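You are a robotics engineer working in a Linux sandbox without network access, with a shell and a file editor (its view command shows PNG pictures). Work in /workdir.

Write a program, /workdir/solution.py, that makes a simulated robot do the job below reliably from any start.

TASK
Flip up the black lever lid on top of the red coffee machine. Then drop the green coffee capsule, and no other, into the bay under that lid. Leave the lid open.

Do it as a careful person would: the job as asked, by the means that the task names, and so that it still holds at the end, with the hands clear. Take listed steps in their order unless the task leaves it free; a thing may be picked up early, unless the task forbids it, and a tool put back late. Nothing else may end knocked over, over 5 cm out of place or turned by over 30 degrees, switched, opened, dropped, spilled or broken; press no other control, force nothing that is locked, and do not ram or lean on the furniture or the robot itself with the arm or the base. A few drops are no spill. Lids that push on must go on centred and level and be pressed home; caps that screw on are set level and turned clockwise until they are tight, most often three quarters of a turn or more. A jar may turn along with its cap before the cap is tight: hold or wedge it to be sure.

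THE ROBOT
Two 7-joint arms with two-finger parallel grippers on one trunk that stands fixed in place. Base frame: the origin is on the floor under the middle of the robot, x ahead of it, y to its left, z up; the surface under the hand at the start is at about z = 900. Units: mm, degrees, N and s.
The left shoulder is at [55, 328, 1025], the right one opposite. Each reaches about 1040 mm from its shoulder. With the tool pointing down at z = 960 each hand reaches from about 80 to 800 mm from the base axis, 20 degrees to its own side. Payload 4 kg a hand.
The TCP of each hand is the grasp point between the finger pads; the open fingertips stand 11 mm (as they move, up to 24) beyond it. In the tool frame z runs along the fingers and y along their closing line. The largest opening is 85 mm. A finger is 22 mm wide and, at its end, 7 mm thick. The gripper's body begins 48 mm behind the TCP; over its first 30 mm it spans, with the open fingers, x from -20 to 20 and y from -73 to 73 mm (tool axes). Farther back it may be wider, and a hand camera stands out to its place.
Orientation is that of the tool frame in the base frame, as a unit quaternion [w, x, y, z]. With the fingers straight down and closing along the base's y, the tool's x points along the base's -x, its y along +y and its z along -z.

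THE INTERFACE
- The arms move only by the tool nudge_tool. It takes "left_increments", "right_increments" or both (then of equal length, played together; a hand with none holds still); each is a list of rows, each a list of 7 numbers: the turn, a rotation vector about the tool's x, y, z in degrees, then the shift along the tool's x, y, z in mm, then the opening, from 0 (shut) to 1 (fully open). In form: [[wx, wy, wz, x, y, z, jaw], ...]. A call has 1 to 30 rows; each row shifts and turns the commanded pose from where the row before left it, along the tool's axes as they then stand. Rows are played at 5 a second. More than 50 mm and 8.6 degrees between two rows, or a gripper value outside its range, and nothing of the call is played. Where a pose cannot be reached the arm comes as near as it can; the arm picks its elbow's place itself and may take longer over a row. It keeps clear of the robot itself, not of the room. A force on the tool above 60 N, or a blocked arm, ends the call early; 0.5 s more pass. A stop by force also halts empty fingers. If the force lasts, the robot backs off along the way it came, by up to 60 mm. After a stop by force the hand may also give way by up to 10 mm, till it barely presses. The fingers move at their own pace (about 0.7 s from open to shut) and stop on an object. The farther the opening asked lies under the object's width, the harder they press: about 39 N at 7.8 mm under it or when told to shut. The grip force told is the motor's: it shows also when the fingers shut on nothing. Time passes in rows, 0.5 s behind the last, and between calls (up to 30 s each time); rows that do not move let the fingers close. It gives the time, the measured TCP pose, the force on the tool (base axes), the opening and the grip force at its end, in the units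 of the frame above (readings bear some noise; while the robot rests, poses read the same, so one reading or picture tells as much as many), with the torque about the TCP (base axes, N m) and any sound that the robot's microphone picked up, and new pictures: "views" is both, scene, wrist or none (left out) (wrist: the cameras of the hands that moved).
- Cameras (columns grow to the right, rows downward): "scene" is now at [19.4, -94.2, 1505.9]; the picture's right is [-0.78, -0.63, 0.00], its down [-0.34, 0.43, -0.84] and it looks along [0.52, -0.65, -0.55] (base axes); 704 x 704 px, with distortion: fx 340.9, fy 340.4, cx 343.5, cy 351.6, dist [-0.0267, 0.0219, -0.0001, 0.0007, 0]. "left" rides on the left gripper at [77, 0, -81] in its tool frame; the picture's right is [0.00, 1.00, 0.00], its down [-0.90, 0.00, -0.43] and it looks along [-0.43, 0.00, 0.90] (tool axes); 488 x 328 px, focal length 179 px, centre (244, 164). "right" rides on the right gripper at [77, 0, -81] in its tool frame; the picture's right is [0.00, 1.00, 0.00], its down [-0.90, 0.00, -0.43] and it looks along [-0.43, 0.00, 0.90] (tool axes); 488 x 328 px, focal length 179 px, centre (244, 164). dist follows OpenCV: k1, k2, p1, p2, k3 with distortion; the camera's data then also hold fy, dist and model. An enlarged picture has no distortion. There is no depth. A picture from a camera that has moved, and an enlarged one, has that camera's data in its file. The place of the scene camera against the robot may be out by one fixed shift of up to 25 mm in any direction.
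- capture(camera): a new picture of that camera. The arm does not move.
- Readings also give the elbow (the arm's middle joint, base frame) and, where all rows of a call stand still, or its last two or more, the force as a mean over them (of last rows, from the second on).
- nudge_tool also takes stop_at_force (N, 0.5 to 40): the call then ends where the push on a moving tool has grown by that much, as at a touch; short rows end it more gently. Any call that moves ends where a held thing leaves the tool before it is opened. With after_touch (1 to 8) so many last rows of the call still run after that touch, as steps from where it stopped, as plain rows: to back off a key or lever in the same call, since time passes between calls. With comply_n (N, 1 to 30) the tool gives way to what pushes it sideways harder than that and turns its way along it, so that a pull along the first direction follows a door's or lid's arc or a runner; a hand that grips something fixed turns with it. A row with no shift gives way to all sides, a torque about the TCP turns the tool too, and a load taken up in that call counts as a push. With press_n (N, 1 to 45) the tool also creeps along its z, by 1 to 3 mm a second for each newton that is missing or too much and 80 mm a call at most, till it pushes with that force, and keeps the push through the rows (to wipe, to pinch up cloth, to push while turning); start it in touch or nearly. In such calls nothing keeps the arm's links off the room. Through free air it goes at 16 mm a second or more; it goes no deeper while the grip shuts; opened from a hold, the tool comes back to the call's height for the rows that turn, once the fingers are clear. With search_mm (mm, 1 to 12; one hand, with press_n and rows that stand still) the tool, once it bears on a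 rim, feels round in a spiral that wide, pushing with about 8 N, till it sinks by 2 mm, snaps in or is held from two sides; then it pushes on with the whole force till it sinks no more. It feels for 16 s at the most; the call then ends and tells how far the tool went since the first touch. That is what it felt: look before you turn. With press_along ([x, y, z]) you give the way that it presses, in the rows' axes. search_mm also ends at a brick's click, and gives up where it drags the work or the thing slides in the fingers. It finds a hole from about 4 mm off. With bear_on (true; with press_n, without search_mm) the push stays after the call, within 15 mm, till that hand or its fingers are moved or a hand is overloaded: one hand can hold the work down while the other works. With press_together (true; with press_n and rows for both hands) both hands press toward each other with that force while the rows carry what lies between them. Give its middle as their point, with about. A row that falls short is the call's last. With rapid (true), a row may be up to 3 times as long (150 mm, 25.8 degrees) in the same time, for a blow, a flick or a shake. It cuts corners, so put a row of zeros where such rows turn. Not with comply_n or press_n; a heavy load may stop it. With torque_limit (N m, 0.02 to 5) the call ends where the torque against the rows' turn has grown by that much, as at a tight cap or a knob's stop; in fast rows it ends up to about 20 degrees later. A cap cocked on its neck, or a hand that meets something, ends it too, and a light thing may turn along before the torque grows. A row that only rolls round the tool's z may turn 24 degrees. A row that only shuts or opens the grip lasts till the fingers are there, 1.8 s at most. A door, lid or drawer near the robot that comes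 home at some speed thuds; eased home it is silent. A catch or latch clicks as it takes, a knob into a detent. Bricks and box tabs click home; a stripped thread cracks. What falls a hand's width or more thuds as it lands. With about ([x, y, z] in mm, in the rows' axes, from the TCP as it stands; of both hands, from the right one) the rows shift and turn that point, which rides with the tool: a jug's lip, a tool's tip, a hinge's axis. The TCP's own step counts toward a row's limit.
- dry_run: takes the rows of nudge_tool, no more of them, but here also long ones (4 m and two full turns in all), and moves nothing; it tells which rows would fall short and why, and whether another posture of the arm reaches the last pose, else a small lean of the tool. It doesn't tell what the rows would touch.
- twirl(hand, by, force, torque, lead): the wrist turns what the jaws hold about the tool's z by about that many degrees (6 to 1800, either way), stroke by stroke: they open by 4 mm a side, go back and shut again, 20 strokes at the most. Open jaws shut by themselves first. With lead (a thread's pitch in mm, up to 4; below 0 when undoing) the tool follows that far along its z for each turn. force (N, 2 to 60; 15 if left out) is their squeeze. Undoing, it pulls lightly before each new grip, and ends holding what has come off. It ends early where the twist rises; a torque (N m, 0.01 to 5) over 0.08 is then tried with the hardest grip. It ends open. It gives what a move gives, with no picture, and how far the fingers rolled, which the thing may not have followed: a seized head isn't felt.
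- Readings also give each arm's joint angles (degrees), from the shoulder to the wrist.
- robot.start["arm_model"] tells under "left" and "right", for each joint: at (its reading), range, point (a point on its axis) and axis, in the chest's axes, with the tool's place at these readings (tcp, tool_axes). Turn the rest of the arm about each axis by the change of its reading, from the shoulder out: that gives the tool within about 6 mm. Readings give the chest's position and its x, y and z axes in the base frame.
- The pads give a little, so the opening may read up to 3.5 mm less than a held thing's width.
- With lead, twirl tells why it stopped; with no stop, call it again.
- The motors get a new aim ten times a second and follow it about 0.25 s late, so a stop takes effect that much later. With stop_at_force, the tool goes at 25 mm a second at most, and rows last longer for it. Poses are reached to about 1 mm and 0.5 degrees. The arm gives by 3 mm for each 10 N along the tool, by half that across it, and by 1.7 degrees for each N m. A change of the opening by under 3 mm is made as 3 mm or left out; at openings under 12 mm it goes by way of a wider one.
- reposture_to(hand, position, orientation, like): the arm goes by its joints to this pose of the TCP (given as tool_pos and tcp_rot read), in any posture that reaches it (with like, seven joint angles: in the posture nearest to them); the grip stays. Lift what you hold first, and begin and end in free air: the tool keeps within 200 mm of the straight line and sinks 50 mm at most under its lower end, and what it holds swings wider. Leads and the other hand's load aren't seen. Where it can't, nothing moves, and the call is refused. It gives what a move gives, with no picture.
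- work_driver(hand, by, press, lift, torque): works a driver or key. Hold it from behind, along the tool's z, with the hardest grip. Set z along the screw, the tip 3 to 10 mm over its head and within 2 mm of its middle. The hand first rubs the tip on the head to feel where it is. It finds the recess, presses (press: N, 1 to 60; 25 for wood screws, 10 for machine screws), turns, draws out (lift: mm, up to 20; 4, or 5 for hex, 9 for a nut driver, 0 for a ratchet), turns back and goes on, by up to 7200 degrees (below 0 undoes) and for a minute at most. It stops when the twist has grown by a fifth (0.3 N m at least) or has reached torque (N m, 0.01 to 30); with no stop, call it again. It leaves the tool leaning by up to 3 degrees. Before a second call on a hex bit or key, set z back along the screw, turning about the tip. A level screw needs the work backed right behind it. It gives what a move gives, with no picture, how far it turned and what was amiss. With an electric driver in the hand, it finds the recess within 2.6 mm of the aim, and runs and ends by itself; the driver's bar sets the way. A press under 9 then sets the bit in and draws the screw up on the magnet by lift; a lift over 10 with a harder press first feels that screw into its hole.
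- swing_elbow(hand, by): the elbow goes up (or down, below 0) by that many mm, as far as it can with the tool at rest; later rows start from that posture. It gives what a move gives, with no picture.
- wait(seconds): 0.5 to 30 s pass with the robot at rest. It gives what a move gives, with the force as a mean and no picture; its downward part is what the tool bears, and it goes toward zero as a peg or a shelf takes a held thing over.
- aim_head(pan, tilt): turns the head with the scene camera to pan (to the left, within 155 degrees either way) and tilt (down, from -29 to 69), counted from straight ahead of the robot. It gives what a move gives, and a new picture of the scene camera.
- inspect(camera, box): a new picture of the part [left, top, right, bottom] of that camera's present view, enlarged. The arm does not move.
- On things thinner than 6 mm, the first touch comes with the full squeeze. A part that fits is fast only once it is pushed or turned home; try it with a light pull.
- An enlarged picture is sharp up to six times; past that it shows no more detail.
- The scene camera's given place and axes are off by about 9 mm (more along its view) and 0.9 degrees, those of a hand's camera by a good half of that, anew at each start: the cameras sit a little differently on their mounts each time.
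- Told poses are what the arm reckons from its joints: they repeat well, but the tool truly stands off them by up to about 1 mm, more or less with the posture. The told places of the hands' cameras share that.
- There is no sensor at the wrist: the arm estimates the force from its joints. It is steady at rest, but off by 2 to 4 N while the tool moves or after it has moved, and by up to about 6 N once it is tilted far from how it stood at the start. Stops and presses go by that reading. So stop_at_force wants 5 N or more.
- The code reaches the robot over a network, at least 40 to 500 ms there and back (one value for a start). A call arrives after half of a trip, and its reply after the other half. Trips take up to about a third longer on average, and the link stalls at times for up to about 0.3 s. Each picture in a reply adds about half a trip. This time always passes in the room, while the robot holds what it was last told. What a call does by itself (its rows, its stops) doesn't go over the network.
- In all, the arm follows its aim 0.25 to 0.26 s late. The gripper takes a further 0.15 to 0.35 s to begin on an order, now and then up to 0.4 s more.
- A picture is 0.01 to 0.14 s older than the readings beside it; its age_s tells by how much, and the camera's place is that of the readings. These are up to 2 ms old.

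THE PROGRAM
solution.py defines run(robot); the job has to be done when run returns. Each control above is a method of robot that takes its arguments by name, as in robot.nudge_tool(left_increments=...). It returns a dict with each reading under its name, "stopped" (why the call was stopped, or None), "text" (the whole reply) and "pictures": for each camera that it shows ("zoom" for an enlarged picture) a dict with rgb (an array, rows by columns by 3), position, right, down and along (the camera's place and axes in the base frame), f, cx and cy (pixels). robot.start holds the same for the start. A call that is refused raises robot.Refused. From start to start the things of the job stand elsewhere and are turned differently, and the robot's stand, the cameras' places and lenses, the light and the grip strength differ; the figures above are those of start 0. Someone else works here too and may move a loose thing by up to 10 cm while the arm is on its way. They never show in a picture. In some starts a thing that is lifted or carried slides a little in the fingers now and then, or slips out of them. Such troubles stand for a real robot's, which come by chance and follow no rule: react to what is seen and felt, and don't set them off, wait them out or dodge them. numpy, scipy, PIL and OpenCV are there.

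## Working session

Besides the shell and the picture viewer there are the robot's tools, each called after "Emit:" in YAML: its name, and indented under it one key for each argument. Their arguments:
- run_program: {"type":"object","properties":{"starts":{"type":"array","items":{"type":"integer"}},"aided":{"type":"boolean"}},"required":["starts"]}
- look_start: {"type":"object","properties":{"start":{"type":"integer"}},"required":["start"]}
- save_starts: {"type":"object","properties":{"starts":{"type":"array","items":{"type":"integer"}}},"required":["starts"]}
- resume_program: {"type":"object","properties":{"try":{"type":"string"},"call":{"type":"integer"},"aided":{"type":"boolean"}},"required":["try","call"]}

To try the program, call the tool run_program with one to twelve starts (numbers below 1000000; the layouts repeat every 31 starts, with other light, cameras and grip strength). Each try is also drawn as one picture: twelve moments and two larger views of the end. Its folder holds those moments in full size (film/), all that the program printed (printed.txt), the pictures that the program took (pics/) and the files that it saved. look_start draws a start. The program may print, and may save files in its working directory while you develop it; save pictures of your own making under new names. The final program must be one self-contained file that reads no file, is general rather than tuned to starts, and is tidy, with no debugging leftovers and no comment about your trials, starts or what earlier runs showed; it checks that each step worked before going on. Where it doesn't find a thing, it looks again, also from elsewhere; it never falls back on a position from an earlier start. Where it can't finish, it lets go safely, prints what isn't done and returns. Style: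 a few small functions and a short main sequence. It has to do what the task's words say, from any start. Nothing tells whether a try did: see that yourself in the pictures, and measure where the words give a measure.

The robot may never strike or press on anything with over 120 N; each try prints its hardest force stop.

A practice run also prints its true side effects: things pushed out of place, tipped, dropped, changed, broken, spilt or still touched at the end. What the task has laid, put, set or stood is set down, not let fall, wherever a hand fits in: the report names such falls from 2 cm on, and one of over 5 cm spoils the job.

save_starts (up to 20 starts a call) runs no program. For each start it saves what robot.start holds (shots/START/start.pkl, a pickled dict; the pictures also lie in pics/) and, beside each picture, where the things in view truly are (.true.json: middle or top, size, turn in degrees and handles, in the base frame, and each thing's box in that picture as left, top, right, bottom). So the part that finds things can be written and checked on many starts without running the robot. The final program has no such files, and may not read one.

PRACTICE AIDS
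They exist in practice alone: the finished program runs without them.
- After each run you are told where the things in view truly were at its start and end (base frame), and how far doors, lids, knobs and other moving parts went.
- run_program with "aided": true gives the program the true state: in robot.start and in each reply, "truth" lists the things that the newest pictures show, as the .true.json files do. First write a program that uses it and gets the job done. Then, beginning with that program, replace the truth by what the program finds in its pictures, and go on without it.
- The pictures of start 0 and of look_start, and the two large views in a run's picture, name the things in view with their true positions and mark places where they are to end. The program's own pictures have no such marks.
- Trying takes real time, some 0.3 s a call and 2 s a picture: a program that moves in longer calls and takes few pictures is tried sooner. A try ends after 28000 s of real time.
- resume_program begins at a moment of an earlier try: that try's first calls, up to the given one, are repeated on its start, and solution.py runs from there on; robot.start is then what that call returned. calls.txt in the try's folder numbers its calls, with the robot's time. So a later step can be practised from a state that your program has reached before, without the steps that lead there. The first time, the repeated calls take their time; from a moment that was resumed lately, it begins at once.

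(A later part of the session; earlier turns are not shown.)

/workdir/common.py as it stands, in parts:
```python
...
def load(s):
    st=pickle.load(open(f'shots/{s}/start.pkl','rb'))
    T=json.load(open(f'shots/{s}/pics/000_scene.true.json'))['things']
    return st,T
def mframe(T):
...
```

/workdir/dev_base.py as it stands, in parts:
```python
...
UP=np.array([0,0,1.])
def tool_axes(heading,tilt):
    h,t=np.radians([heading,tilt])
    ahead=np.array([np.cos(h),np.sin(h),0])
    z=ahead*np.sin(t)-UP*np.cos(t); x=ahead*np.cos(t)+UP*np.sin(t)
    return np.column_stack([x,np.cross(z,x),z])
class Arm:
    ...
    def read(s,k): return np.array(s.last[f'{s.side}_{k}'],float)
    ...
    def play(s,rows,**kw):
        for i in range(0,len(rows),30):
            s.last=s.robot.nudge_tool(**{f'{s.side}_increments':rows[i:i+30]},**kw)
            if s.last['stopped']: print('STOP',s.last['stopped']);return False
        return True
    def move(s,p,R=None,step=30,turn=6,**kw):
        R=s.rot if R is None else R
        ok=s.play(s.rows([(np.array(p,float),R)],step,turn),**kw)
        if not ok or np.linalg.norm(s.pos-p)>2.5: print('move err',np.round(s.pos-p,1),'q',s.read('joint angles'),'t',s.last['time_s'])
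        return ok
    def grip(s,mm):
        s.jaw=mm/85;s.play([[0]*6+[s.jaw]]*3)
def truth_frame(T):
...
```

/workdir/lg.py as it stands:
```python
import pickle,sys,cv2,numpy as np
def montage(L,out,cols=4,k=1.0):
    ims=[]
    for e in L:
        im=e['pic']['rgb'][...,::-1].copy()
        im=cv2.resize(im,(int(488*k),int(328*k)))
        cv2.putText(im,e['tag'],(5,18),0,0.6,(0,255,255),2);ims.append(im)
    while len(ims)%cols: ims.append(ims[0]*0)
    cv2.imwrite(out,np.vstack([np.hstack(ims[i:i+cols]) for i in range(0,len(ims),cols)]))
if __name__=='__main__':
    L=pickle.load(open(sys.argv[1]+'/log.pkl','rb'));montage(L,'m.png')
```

View /workdir/m.png

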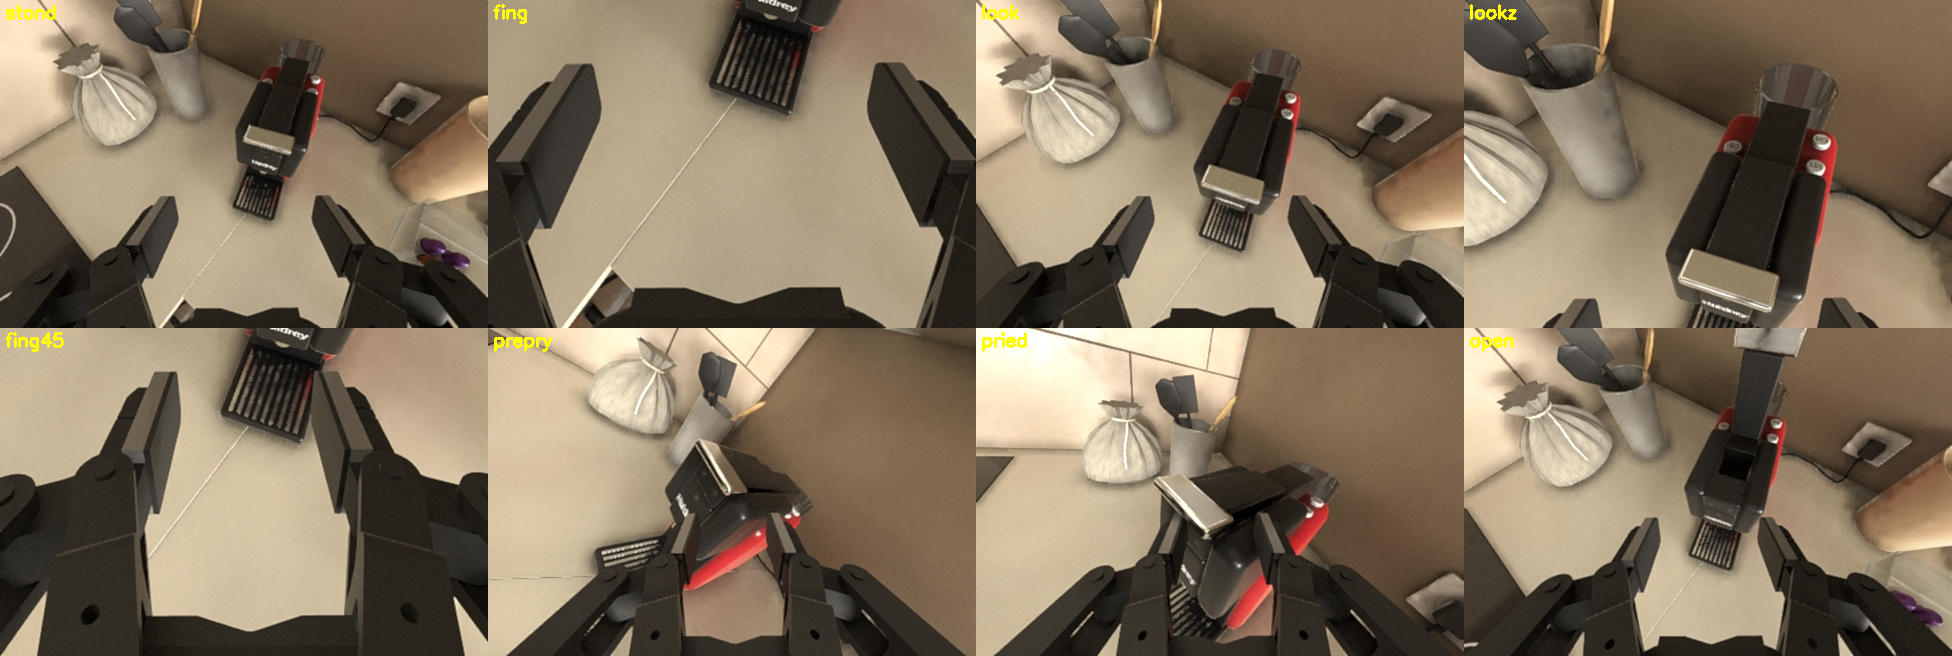

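```bash
cd /workdir; cat > t2.py <<'E'
from common import *
np.set_printoptions(precision=1,suppress=True)
st,T=load(0)
m=st['arm_model'];print(m['right'])
for s in range(31):
    st,T=load(s);R,o=mframe(T);sg=1 if o[1]<0 else -1;S=np.array([55,-328*sg,1025.])
    bay=o+R@[0,67,1160];d=bay-S;hd=np.degrees(np.arctan2(R[1,1],R[0,1]))
    c=[t for t in T if t['name']=='coffee capsule' and t['foot_top_z'][0]<903]
    cc=np.array(c[0]['centre']) if c else np.full(3,np.nan)
    print(s,'bay',bay[:2],'dist %.0f'%np.hypot(*d[:2]),'hd %.0f'%hd,'radial-hd %.0f'%(np.degrees(np.arctan2(d[1],d[0]))-hd),'cap',cc[:2],'m',((cc-o)@R)[:2],'dist %.0f'%np.hypot(*(cc-S)[:2]),'bear-hd %.0f'%(np.degrees(np.arctan2(*(cc-S)[[1,0]]))-hd),st['right_tool_pos'],st['left_tool_pos'])
E
python t2.py
```

```text
{'at': [-94.6, 4.7, -24.37, 86.7, 2.04, 88.92, -109.7], 'range': [[-175.0, 175.0], [-126.0, 126.0], [-175.0, 175.0], [2.0, 145.0], [-175.0, 175.0], [-117.0, 117.0], [-175.0, 175.0]], 'point': [[60.0, -330.0, -128.4], [54.6, -329.6, 0.0], [46.9, -346.2, 209.7], [51.5, -361.3, 419.6], [127.9, -555.3, 416.2], [163.8, -654.9, 414.4], [163.8, -655.3, 246.9]], 'axis': [[0.0, 0.0, 1.0], [0.9968, -0.0802, 0.0], [0.0066, 0.0817, -0.9966], [0.9409, 0.3369, 0.0338], [-0.3376, 0.9411, 0.0171], [0.9413, 0.3377, -0.0018], [0.0011, 0.0022, 1.0]], 'slides': [False, False, False, False, False, False, False], 'tcp': [163.6, -655.6, 104.9], 'tool_axes': [[-1.0, -0.0006, 0.0011], [-0.0006, 1.0, -0.0022], [-0.0011, -0.0022, -1.0]]}
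0 bay [ 532.3 -740.1] dist 631 hd -66 radial-hd 25 cap [ 138. -633.] m [ 315.9 -192.1] dist 316 bear-hd -9 [163.6, -655.6, 1129.8] [373.9, 335.7, 1129.8]
1 bay [ 403.9 -851.2] dist 629 hd -77 radial-hd 21 cap [  19. -546.] m [ 305.9 -317.4] dist 221 bear-hd -22 [163.7, -655.7, 1129.0] [373.8, 335.1, 1129.1]
2 bay [ 906.1 -293.8] dist 852 hd -30 radial-hd 32 cap [ 566. -324.] m [ 197.1 -211.8] dist 511 bear-hd 31 [373.8, -335.2, 1129.4] [374.1, 335.2, 1129.5]
3 bay [ 967.5 -166. ] dist 927 hd -26 radial-hd 36 cap [ 640. -408.] m [ 359.7 -123.8] dist 590 bear-hd 18 [499.3, -336.0, 1129.0] [373.5, 335.5, 1129.5]
4 bay [ 916.9 -157.1] dist 879 hd -26 radial-hd 37 cap [ 372. -361.] m [ 421.9 -333.6] dist 319 bear-hd 20 [373.4, -335.5, 1129.0] [373.1, 335.4, 1129.9]
5 bay [ 866.3 -323.7] dist 811 hd -33 radial-hd 33 cap [ 492. -361.] m [ 236.  -225.9] dist 438 bear-hd 29 [373.8, -335.5, 1129.1] [373.8, 335.0, 1129.5]
6 bay [ 907.9 -310.6] dist 853 hd -32 radial-hd 33 cap [ 271. -620.] m [ 599.8 -309.4] dist 363 bear-hd -22 [373.4, -335.9, 1129.3] [373.5, 335.3, 1129.2]
7 bay [ 945.8 -109.1] dist 917 hd -20 radial-hd 34 cap [ 524. -567.] m [ 575.8 -169.7] dist 526 bear-hd -7 [498.8, -335.2, 1129.1] [373.6, 335.5, 1129.4]
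8 bay [ 939.7 -281.6] dist 886 hd -29 radial-hd 32 cap [ 533. -333.] m [ 242.  -263.9] dist 478 bear-hd 28 [373.4, -335.0, 1129.3] [373.3, 335.5, 1129.6]
9 bay [ 940.9 -303.6] dist 886 hd -32 radial-hd 34 cap [ 504. -364.] m [ 283.5 -270.9] dist 450 bear-hd 28 [374.1, -335.9, 1129.2] [373.9, 336.3, 1129.7]
10 bay [ 950.5 -207.5] dist 904 hd -25 radial-hd 33 cap [ 621. -261.] m [ 188.9 -208.2] dist 570 bear-hd 32 [373.7, -335.4, 1129.4] [374.1, 334.5, 1129.2]
11 bay [ 903.5 -242.9] dist 853 hd -31 radial-hd 37 cap [ 586. -390.] m [ 290.4 -128.2] dist 535 bear-hd 25 [373.9, -334.8, 1128.8] [373.4, 335.4, 1129.1]
12 bay [ 907.6 -141.7] dist 873 hd -23 radial-hd 36 cap [ 359. -465.] m [ 514.9 -307.7] dist 333 bear-hd -1 [499.0, -334.9, 1129.6] [373.5, 335.4, 1129.6]
13 bay [ 930.6 -202.2] dist 885 hd -29 radial-hd 38 cap [ 518. -475.] m [ 440.4 -158.2] dist 486 bear-hd 12 [498.9, -335.1, 1129.6] [373.9, 335.2, 1129.4]
14 bay [ 920.3 -130.9] dist 887 hd -22 radial-hd 35 cap [ 502. -194.] m [ 213.6 -298.1] dist 467 bear-hd 38 [373.6, -335.5, 1128.8] [373.7, 335.2, 1129.6]
15 bay [ 922.4 -224.6] dist 874 hd -26 radial-hd 33 cap [ 520. -485.] m [ 410.8 -180. ] dist 491 bear-hd 7 [373.9, -335.2, 1129.5] [373.6, 335.2, 1129.5]
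16 bay [ 903.3 -196.4] dist 858 hd -28 radial-hd 37 cap [ 526. -373.] m [ 333.1 -183.1] dist 473 bear-hd 23 [373.9, -335.4, 1129.5] [373.4, 334.8, 1129.1]
17 bay [ 396.2 -864.3] dist 636 hd -78 radial-hd 20 cap [nan nan] m [nan nan] dist nan bear-hd nan [373.8, -335.4, 1128.9] [373.4, 335.0, 1129.4]
18 bay [ 937.6 -171.7] dist 896 hd -23 radial-hd 33 cap [ 593. -209.] m [ 171.4 -234.3] dist 551 bear-hd 36 [373.6, -336.4, 1128.8] [373.5, 334.8, 1129.5]
19 bay [ 921.1 -152.8] dist 884 hd -24 radial-hd 36 cap [ 402. -393.] m [ 433.1 -306.6] dist 353 bear-hd 14 [499.0, -335.3, 1129.5] [373.5, 335.5, 1129.4]
20 bay [177.5 907.2] dist 592 hd 68 radial-hd 10 cap [577. 535.] m [ 511.1 -125.3] dist 562 bear-hd -46 [373.4, -335.7, 1129.3] [62.0, 672.7, 1129.0]
21 bay [ 890.3 -268.2] dist 837 hd -33 radial-hd 37 cap [ 634. -336.] m [ 195.6 -112. ] dist 579 bear-hd 32 [373.8, -335.0, 1129.4] [373.8, 335.3, 1129.3]
22 bay [938.3 -67.7] dist 921 hd -21 radial-hd 37 cap [ 442. -387.] m [ 473.7 -284.9] dist 391 bear-hd 12 [373.3, -335.4, 1129.3] [373.6, 335.2, 1129.2]
23 bay [ 958.3 -245.3] dist 907 hd -27 radial-hd 32 cap [ 692. -358.] m [ 221.9 -118.5] dist 638 bear-hd 24 [499.1, -335.5, 1129.8] [373.7, 335.6, 1129.2]
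24 bay [ 955.6 -143.7] dist 919 hd -23 radial-hd 35 cap [ 562. -231.] m [ 236.7 -259.4] dist 516 bear-hd 34 [373.6, -336.0, 1129.4] [373.6, 335.1, 1129.5]
25 bay [ 571.9 -741.5] dist 662 hd -65 radial-hd 27 cap [  90. -579.] m [ 369.5 -282.4] dist 253 bear-hd -17 [163.7, -655.3, 1129.4] [373.7, 335.2, 1129.5]
26 bay [ 876. -282.] dist 822 hd -32 radial-hd 35 cap [ 567. -423.] m [ 281.7 -122.7] dist 521 bear-hd 21 [373.4, -334.9, 1129.0] [373.5, 336.0, 1128.9]
27 bay [937.8 -90.3] dist 914 hd -21 radial-hd 36 cap [ 551. -405.] m [ 433.1 -180.2] dist 502 bear-hd 12 [373.9, -335.4, 1129.0] [373.5, 335.0, 1129.2]
28 bay [ 916.  -337.4] dist 861 hd -31 radial-hd 30 cap [ 543. -554.] m [ 376.5 -143.5] dist 538 bear-hd 6 [499.0, -335.4, 1129.2] [373.7, 335.6, 1129.6]
29 bay [ 911.9 -242. ] dist 861 hd -32 radial-hd 37 cap [ 526. -419.] m [ 353.6 -168. ] dist 480 bear-hd 21 [373.1, -334.7, 1129.6] [373.9, 335.3, 1129.2]
30 bay [ 945.5 -217.4] dist 897 hd -25 radial-hd 32 cap [ 488. -497.] m [ 446.7 -229.6] dist 465 bear-hd 4 [499.0, -335.4, 1129.2] [374.1, 335.3, 1129.5]
```

```bash
cd /workdir; cat > exp.py <<'E'
from scipy.optimize import brentq
def ext(g): return 24-57+np.sqrt(57**2-(g/2-6.5)**2)
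def run(robot):
    LOG=[]
    try: job(robot,LOG)
    finally: pickle.dump(LOG,open('log.pkl','wb'))
def job(robot,LOG):
    R,o,hd=truth_frame(robot.start['truth'])
    M=lambda x,y,z:o+R@np.array([x,y,z],float)
    side='right' if o[1]<0 else 'left';sg=1 if side=='right' else -1
    a=Arm(robot,side);S=np.array([55,-328*sg,1025.])
    known={}
    def rec(tag,box=None,cam=None):
        cam=cam or side
        r=robot.inspect(camera=cam,box=box) if box else robot.capture(camera=cam)
        p=r['pictures']['zoom' if box else cam]
        for t in r['truth']:
            if t['name']=='coffee capsule' and not(915<t['centre'][2]<920): known['cap']=t
            if t['name']=='capsule lid': known['lid']=t['now']
        LOG.append(dict(tag=tag,pic=p,pos=a.pos,rot=a.rot,g=float(a.read('opening')),truth=r['truth']));return r
    def state(tag): print(tag,a.read('joint angles').round(),a.read('elbow').round(),a.last['time_s'])
    def repo(p,Rt):
        b=np.degrees(np.arctan2(*(p-S)[[1,0]]))
        a.last=robot.reposture_to(hand=side,position=list(map(float,p)),orientation=list(map(float,np.roll(Rot.from_matrix(Rt).as_quat(),1))),like=[sg*b,30,0,80,0,0,0])
        state('repo')
    def travel(p,Rt):
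        rows=a.rows([(p,Rt)],45,8)
        r=robot.dry_run(**{f'{side}_increments':rows[:30]})
        if 'first' not in known: known['first']=1;print({k:v for k,v in r.items() if k not in('truth','pictures')})
        print('dry',r['text'][:200].replace('\n',' | '))
        a.move(p,Rt,45,8);state('travel')
    d=M(0,67,0)-S;radial=np.clip(np.degrees(np.arctan2(d[1],d[0]))-hd,-40,40)
    Rv=tool_axes(hd+radial/2,55)
    a.move(a.pos+100*UP)
    repo(M(30,-210,1250),Rv)
    rec('far');rec('fing',[122,164,366,328])
    a.move(M(10,-60,1205),Rv);rec('look');rec('lookz',[92,10,396,214])
    g=45;a.jaw=g/85
    A=np.array([11,-g/2,ext(g)]);B=np.array([-11,g/2,ext(g)])
    Rr=lambda r:tool_axes(hd+45,80)@Rot.from_euler('z',r,degrees=True).as_matrix()
    r=brentq(lambda r:(Rr(r)@(B-A))[2]-11,-60,0);Rl=Rr(r)
    d=(Rl@(B-A))@R;xa=38-d[0]
    P=M(xa,-1,1132)-Rl@A;back=Rl[:,2]*[1,1,0]
    travel(P-100*back+50*UP,Rl)
    a.move(P-45*back,Rl);rec('prepry');rec('prepryz',[92,70,396,274])
    a.move(P,Rl,step=10,stop_at_force=8)
    R1=Rr(r+27)
    a.move(P,R1,turn=3);rec('pried');print('pried',known['lid'],a.read('opening'))
    path=[]
    for th0 in range(10,95,12):
        rr=np.interp(th0,[10,30,95],[114,106,100]);th=np.radians(min(th0,93))
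        path.append((M(xa,113-rr*np.cos(th),1141+rr*np.sin(th))-R1@A,R1))
    a.play(a.rows(path,step=12),stop_at_force=9);state('arc')
    a.move(a.pos-110*back)
    a.jaw=65/85
    travel(M(10,-80,1235),Rv);rec('open');print('open',known['lid']);rec('scene',cam='scene')
    if 'cap' not in known:
        travel(M(300,-330,1230),tool_axes(hd,30));rec('search')
    c=np.array(known['cap']['centre']);c[2]=900
    T=50
    for off in (0,-15,15,-30,30,-45,45,-60,60,-75,75):
        Rp=tool_axes(hd+off,T);low=Rp@np.array([-11,0,23.5]);ahead=Rp[:,2]*[1,1,0]/np.sin(np.radians(T))
        G=c+7*ahead+13*UP-low
        if np.linalg.norm(G-(310+50)*Rp[:,2]-S)>290 and np.linalg.norm(G-310*Rp[:,2]-S)>290: break
    print('pick heading',off)
    a.move(M(30,-150,1215),Rv)
    travel(G+200*UP-30*ahead,Rp);rec('hover')
    for _ in range(3):
        c=np.array(known['cap']['centre']);c[2]=900;G=c+7*ahead+13*UP-low
        a.move(G-45*Rp[:,2]+25*UP,Rp);rec('pregrasp');state('pregrasp')
        mv=np.array(known['cap']['centre'])-c;print('cap moved',mv)
        if np.hypot(*mv[:2])<3: break
    a.move(G,Rp,step=15);rec('grasp')
    a.grip(0);a.grip(0);rec('gripped');print('grip',a.read('opening'),a.read('grasp_force'))
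    a.move(G+200*UP,Rp);rec('lifted',[162,120,326,230]);print('lifted',a.read('opening'),known['cap']['centre'],known['cap']['tilt'])
    T=62;Rd=tool_axes(hd+radial,T)
    low=Rd@np.array([-11,0,23.5]);ahead=Rd[:,2]*[1,1,0]/np.sin(np.radians(T))
    Dp=M(0,67,1140.5)+7*ahead-low
    travel(Dp+50*UP-200*ahead,Rd)
    a.move(Dp+50*UP-90*ahead,Rd);rec('near');rec('nearz',[122,70,366,234])
    inm=lambda:(((known['cap']['centre']-o)@R).round(0),known['cap']['tilt'],a.read('opening'))
    a.move(Dp+20*UP,Rd);rec('above');print('above',inm())
    a.move(Dp,Rd,step=10,stop_at_force=8);rec('down');print('down',inm());state('down')
    a.grip(44);a.move(Dp+45*UP-30*ahead,Rd);a.jaw=1.0;a.move(M(10,-20,1225),tool_axes(hd+radial/2,50));rec('done');rec('donez',[152,70,336,194]);print('done',inm(),known['lid'])
    a.move(M(30,-180,1240))
E
cat dev_base.py exp.py > solution.py
```

```text
(no output)
```

Emit:
run_program:
  starts: [3,1]
  aided: true

```text
start 3: the program ran to its end; ended at 76 s after 49 calls; force stops 0; side effects: none; picture: runs/014_start3/film.png
truly, at the start (base frame, mm): capsule lid middle [948.0, -156.0, 1142.0], turned to -0.0 degrees (shut 0.0, open 95.0); coffee capsule middle [640.0, -408.0, 913.0], turned -145.0 degrees; coffee capsule middle [718.0, -490.0, 917.0], turned -44.0 degrees; back left hob knob middle [408.0, 352.0, 783.0], turned to 0.0 degrees (shut 0.0, open 270.0); coffee capsule middle [746.0, -461.0, 917.0], turned -44.0 degrees; front left hob knob middle [361.0, 397.0, 783.0], turned to 0.0 degrees (shut 0.0, open 270.0); capsule box middle [747.0, -489.0, 942.0], turned 46.0 degrees; oven function dial middle [303.0, 452.0, 785.0], turned to 0.0 degrees (shut 0.0, open 180.0); coffee capsule middle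 [747.0, -517.0, 917.0], turned -44.0 degrees; coffee capsule middle [775.0, -488.0, 917.0], turned -44.0 degrees; back right hob knob middle [560.0, 208.0, 783.0], turned to 0.0 degrees (shut 0.0, open 270.0); kitchen roll middle [783.0, -661.0, 1045.0], turned -44.0 degrees
truly, at the end (base frame, mm): capsule lid middle [1015.0, -188.0, 1209.0], turned to 94.4 degrees (shut 0.0, open 95.0); coffee capsule middle [974.0, -165.0, 1121.0], turned -98.0 degrees; capsule bay top [968.0, -166.0, 1108.0], turned -116.0 degrees; back left hob knob middle [408.0, 352.0, 783.0], turned to 0.0 degrees (shut 0.0, open 270.0); front left hob knob middle [361.0, 397.0, 783.0], turned to 0.0 degrees (shut 0.0, open 270.0); coffee machine lungo key middle [1030.0, -240.0, 1110.0], slid to -0.0 (shut 0.0, open 3.0); coffee machine espresso key middle [1064.0, -168.0, 1110.0], slid to -0.0 (shut 0.0, open 3.0); oven function dial middle [303.0, 452.0, 785.0], turned to 0.0 degrees (shut 0.0, open 180.0); capsule coffee machine middle [1043.0, -202.0, 1019.0], turned -116.0 degrees; coffee machine power key middle [1064.0, -256.0, 1110.0], slid to -0.0 (shut 0.0, open 3.0); back right hob knob middle [560.0, 208.0, 783.0], turned to 0.0 degrees (shut 0.0, open 270.0)
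truly, parts that move: capsule lid turns from 0 (shut) to 95 (open) degrees: -0 at the start, -0 to 94.4 on the way, 94.4 at the end; back left hob knob turns from 0 (shut) to 270 (open) degrees: 0 at the start, 0 to 0 on the way, 0 at the end; front left hob knob turns from 0 (shut) to 270 (open) degrees: 0 at the start, 0 to 0 on the way, 0 at the end; oven function dial turns from 0 (shut) to 180 (open) degrees: 0 at the start, 0 to 0 on the way, 0 at the end; back right hob knob turns from 0 (shut) to 270 (open) degrees: 0 at the start, 0 to 0 on the way, 0 at the end; coffee machine power key slides from 0 (shut) to 3 (open) mm: -0 at the start, -0 to -0 on the way, -0 at the end; coffee machine lungo key slides from 0 (shut) to 3 (open) mm: -0 at the start, -0 to -0 on the way, -0 at the end; coffee machine espresso key slides from 0 (shut) to 3 (open) mm: -0 at the start, -0 to -0 on the way, -0 at the end
repo [ 62.  28.  47.  63.  10.  50. -38.] [ 163. -155. 1393.] 8.7
{'stopped': None, 'text': 'every row is in reach', 'every row is in reach': ''}
dry every row is in reach
travel [  2.  26.  -2.  95.  38. -25.   7.] [ 242. -330. 1404.] 16.1
move err [0.2 0.  5.3] q [ -0.8  41.  -12.   77.7  30.1 -19.5  -6.6] t 23.8
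pried 5.7 45.6
arc [-13.  62. -65.  32.  48.  22.  18.] [ 420. -420. 1224.] 31.8
dry every row is in reach
travel [ 28.  40.   8.  38.  25.  56. -38.] [ 301. -205. 1346.] 36.4
open 94.4
pick heading 0
dry every row is in reach
travel [ 29.   6.  24. 105.  42.  32. -59.] [ 101. -314. 1443.] 42.4
pregrasp [  57.   30.   70.  122.   78.   -8. -109.] [ 186. -153. 1385.] 45.3
cap moved [ 0.  0. 13.]
grip 32.4 42.4
lifted 32.4 [640.0, -407.0, 1112.0] 0
dry every row is in reach
move err [ 2.7 -0.1 -2.2] q [  0.7  19.7 -14.   83.1  21.   16.7 -18. ] t 59.7
travel [  1.  20. -14.  83.  21.  17. -18.] [ 201. -334. 1421.] 59.7
above (array([-1.000e+00,  6.600e+01,  1.158e+03]), 12, array(32.4))
down (array([  -2.,   67., 1139.]), 12, array(32.4))
down [  6.  52. -16.  35.  20.  32.  -9.] [ 389. -302. 1286.] 67.0
move err [ 5.2 -4.5 -4. ] q [ 19.7  57.2  -2.1   2.5  23.1  72.4 -23.2] t 72.6
done (array([  -4.,   72., 1121.]), 0, array(84.8)) 94.4

start 1: the program ran to its end; ended at 62 s after 49 calls; force stops 0; side effects: none; picture: runs/014_start1/film.png
truly, at the start (base frame, mm): capsule lid middle [399.0, -830.0, 1142.0], turned to -0.0 degrees (shut 0.0, open 95.0); coffee capsule middle [19.0, -546.0, 913.0], turned 138.0 degrees; coffee capsule middle [35.0, -862.0, 917.0], turned -95.0 degrees; capsule box middle [13.0, -880.0, 942.0], turned -5.0 degrees; coffee capsule middle [-5.0, -859.0, 917.0], turned -95.0 degrees; coffee capsule middle [32.0, -902.0, 917.0], turned -95.0 degrees; coffee capsule middle [-8.0, -899.0, 917.0], turned -95.0 degrees; capsule coffee machine middle [423.0, -933.0, 1019.0], turned -167.0 degrees; coffee machine power key middle [393.0, -983.0, 1110.0], slid to -0.0 (shut 0.0, open 3.0); beige pot middle [79.0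, -1052.0, 1003.0], turned -95.0 degrees
truly, at the end (base frame, mm): capsule lid middle [416.0, -903.0, 1209.0], turned to 95.0 degrees (shut 0.0, open 95.0); coffee capsule middle [408.0, -854.0, 1121.0], turned 85.0 degrees; capsule bay top [404.0, -851.0, 1108.0], turned -167.0 degrees; coffee machine lungo key middle [385.0, -946.0, 1110.0], slid to -0.0 (shut 0.0, open 3.0); coffee machine espresso key middle [463.0, -928.0, 1110.0], slid to -0.0 (shut 0.0, open 3.0); capsule coffee machine middle [423.0, -933.0, 1019.0], turned -167.0 degrees; coffee machine power key middle [393.0, -983.0, 1110.0], slid to -0.0 (shut 0.0, open 3.0)
truly, parts that move: capsule lid turns from 0 (shut) to 95 (open) degrees: -0 at the start, -0 to 95 on the way, 95 at the end; coffee machine power key slides from 0 (shut) to 3 (open) mm: -0 at the start, -0 to -0 on the way, -0 at the end; coffee machine lungo key slides from 0 (shut) to 3 (open) mm: -0 at the start, -0 to -0 on the way, -0 at the end; coffee machine espresso key slides from 0 (shut) to 3 (open) mm: -0 at the start, -0 to -0 on the way, -0 at the end; pan cupboard door turns from 0 (shut) to 92 (open) degrees: 0 at the start, 0 to 0 on the way, 0 at the end
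repo [-45. -24. -17. 110.  32.  53. -51.] [ -68. -211. 1408.] 5.2
{'stopped': None, 'text': 'every row is in reach', 'every row is in reach': ''}
dry every row is in reach
travel [ -4. -11.  91. 129.  88. -56. -11.] [ -16. -337. 1439.] 10.2
move err [ 0.7 -0.3  5.7] q [ 40.1 -29.5 107.5 126.9  58.9 -32.4  -3.7] t 17.0
pried 5.8 45.2
arc [ 51. -35. 109.  97. 111. -19. -61.] [ -77. -521. 1374.] 24.3
dry every row is in reach
travel [-123.  -23.  -56.  102.  158.  -36. -176.] [ 145. -186. 1411.] 29.6
open 95.0
pick heading 60
dry every row is in reach
travel [-45. -26.  86. 107. 160. -94. -69.] [ -74. -211. 1406.] 33.9
pregrasp [-30. -38. 105. 123. 171. -70. -62.] [-166. -214. 1361.] 35.6
cap moved [ 0.  0. 13.]
grip 32.4 39.5
lifted 31.6 [19.0, -546.0, 1113.0] 1
dry every row is in reach
travel [ -93.  -25.  -18.  123.  129.  -28. -130.] [  64. -148. 1404.] 45.1
above (array([1.000e+00, 6.700e+01, 1.157e+03]), 12, array(31.2))
down (array([  -0.,   66., 1137.]), 12, array(31.2))
down [ -54.    8.    3.  108.  168.   -3. -168.] [  90. -381. 1441.] 51.3
done (array([  -3.,   71., 1121.]), 0, array(85.2)) 95.0
```

```bash
cd /workdir; python lg.py runs/014_start3
```

```text
(no output)
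```

View /workdir/m.png

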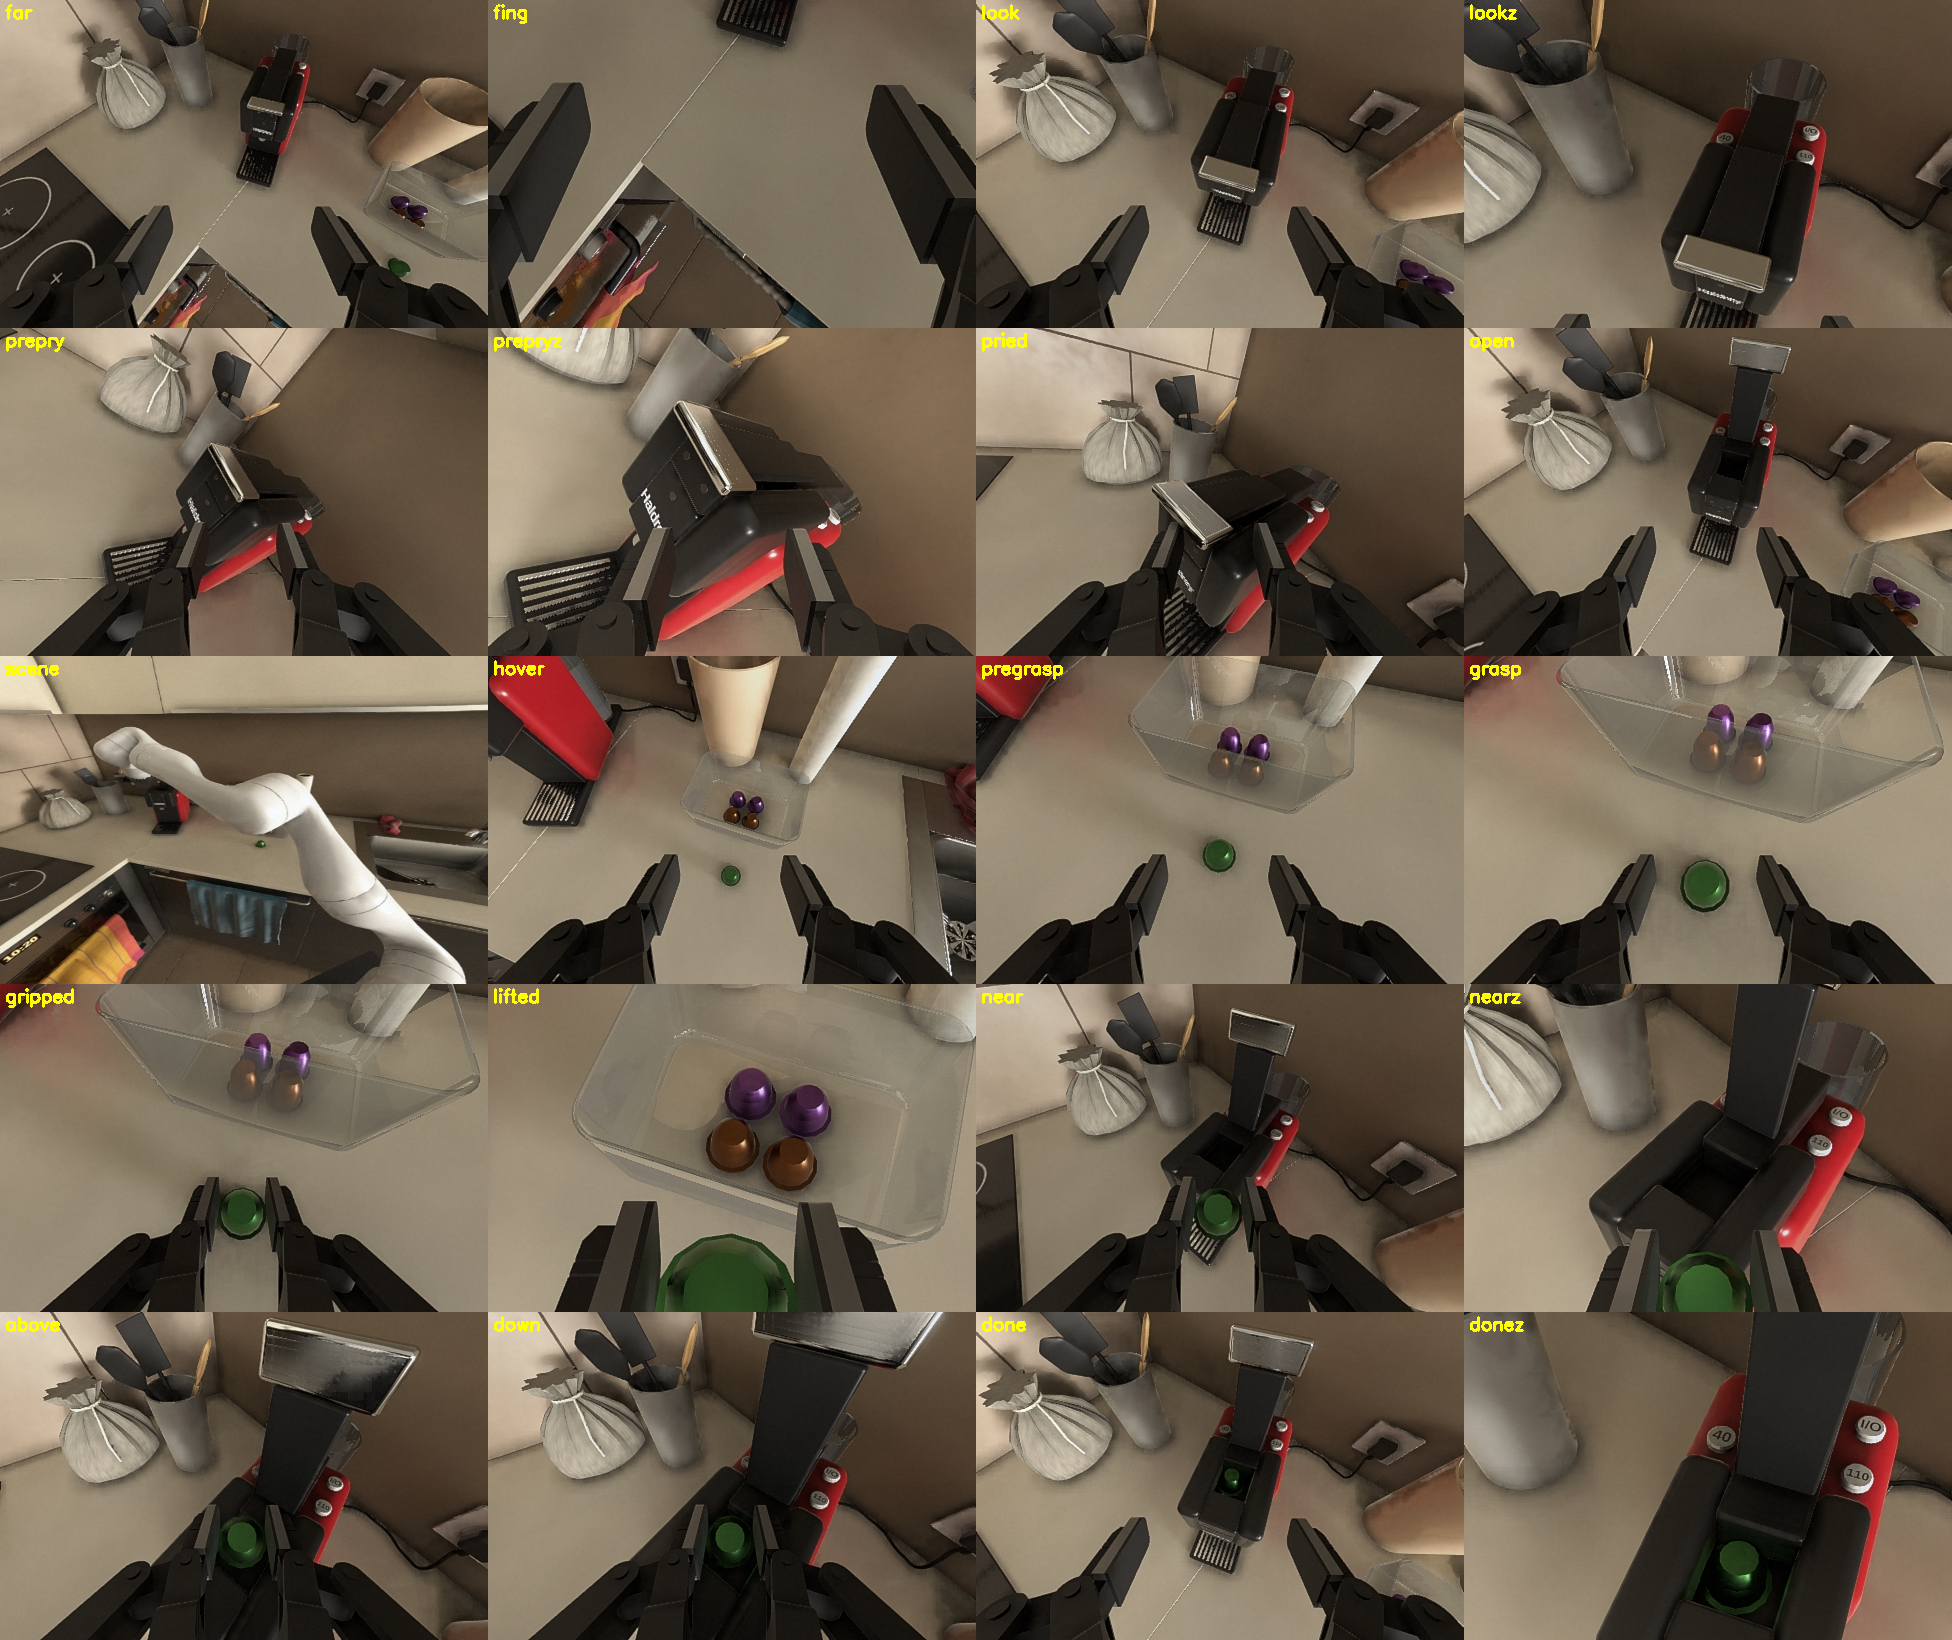

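```bash
cd /workdir; python - <<'E'
s=open('exp.py').read()
s=s.replace("""        if 'first' not in known: known['first']=1;print({k:v for k,v in r.items() if k not in('truth','pictures')})
        print('dry',r['text'][:200].replace('\\n',' | '))
""","""        if 'every row is in reach' not in r['text']: print('dry',r['text'][:400])
""")
s=s.replace("rec('lifted',[162,120,326,230])","rec('lifted',[162,170,326,280])")
open('exp.py','w').write(s)
E
cat dev_base.py exp.py > solution.py
```

```text
(no output)
```

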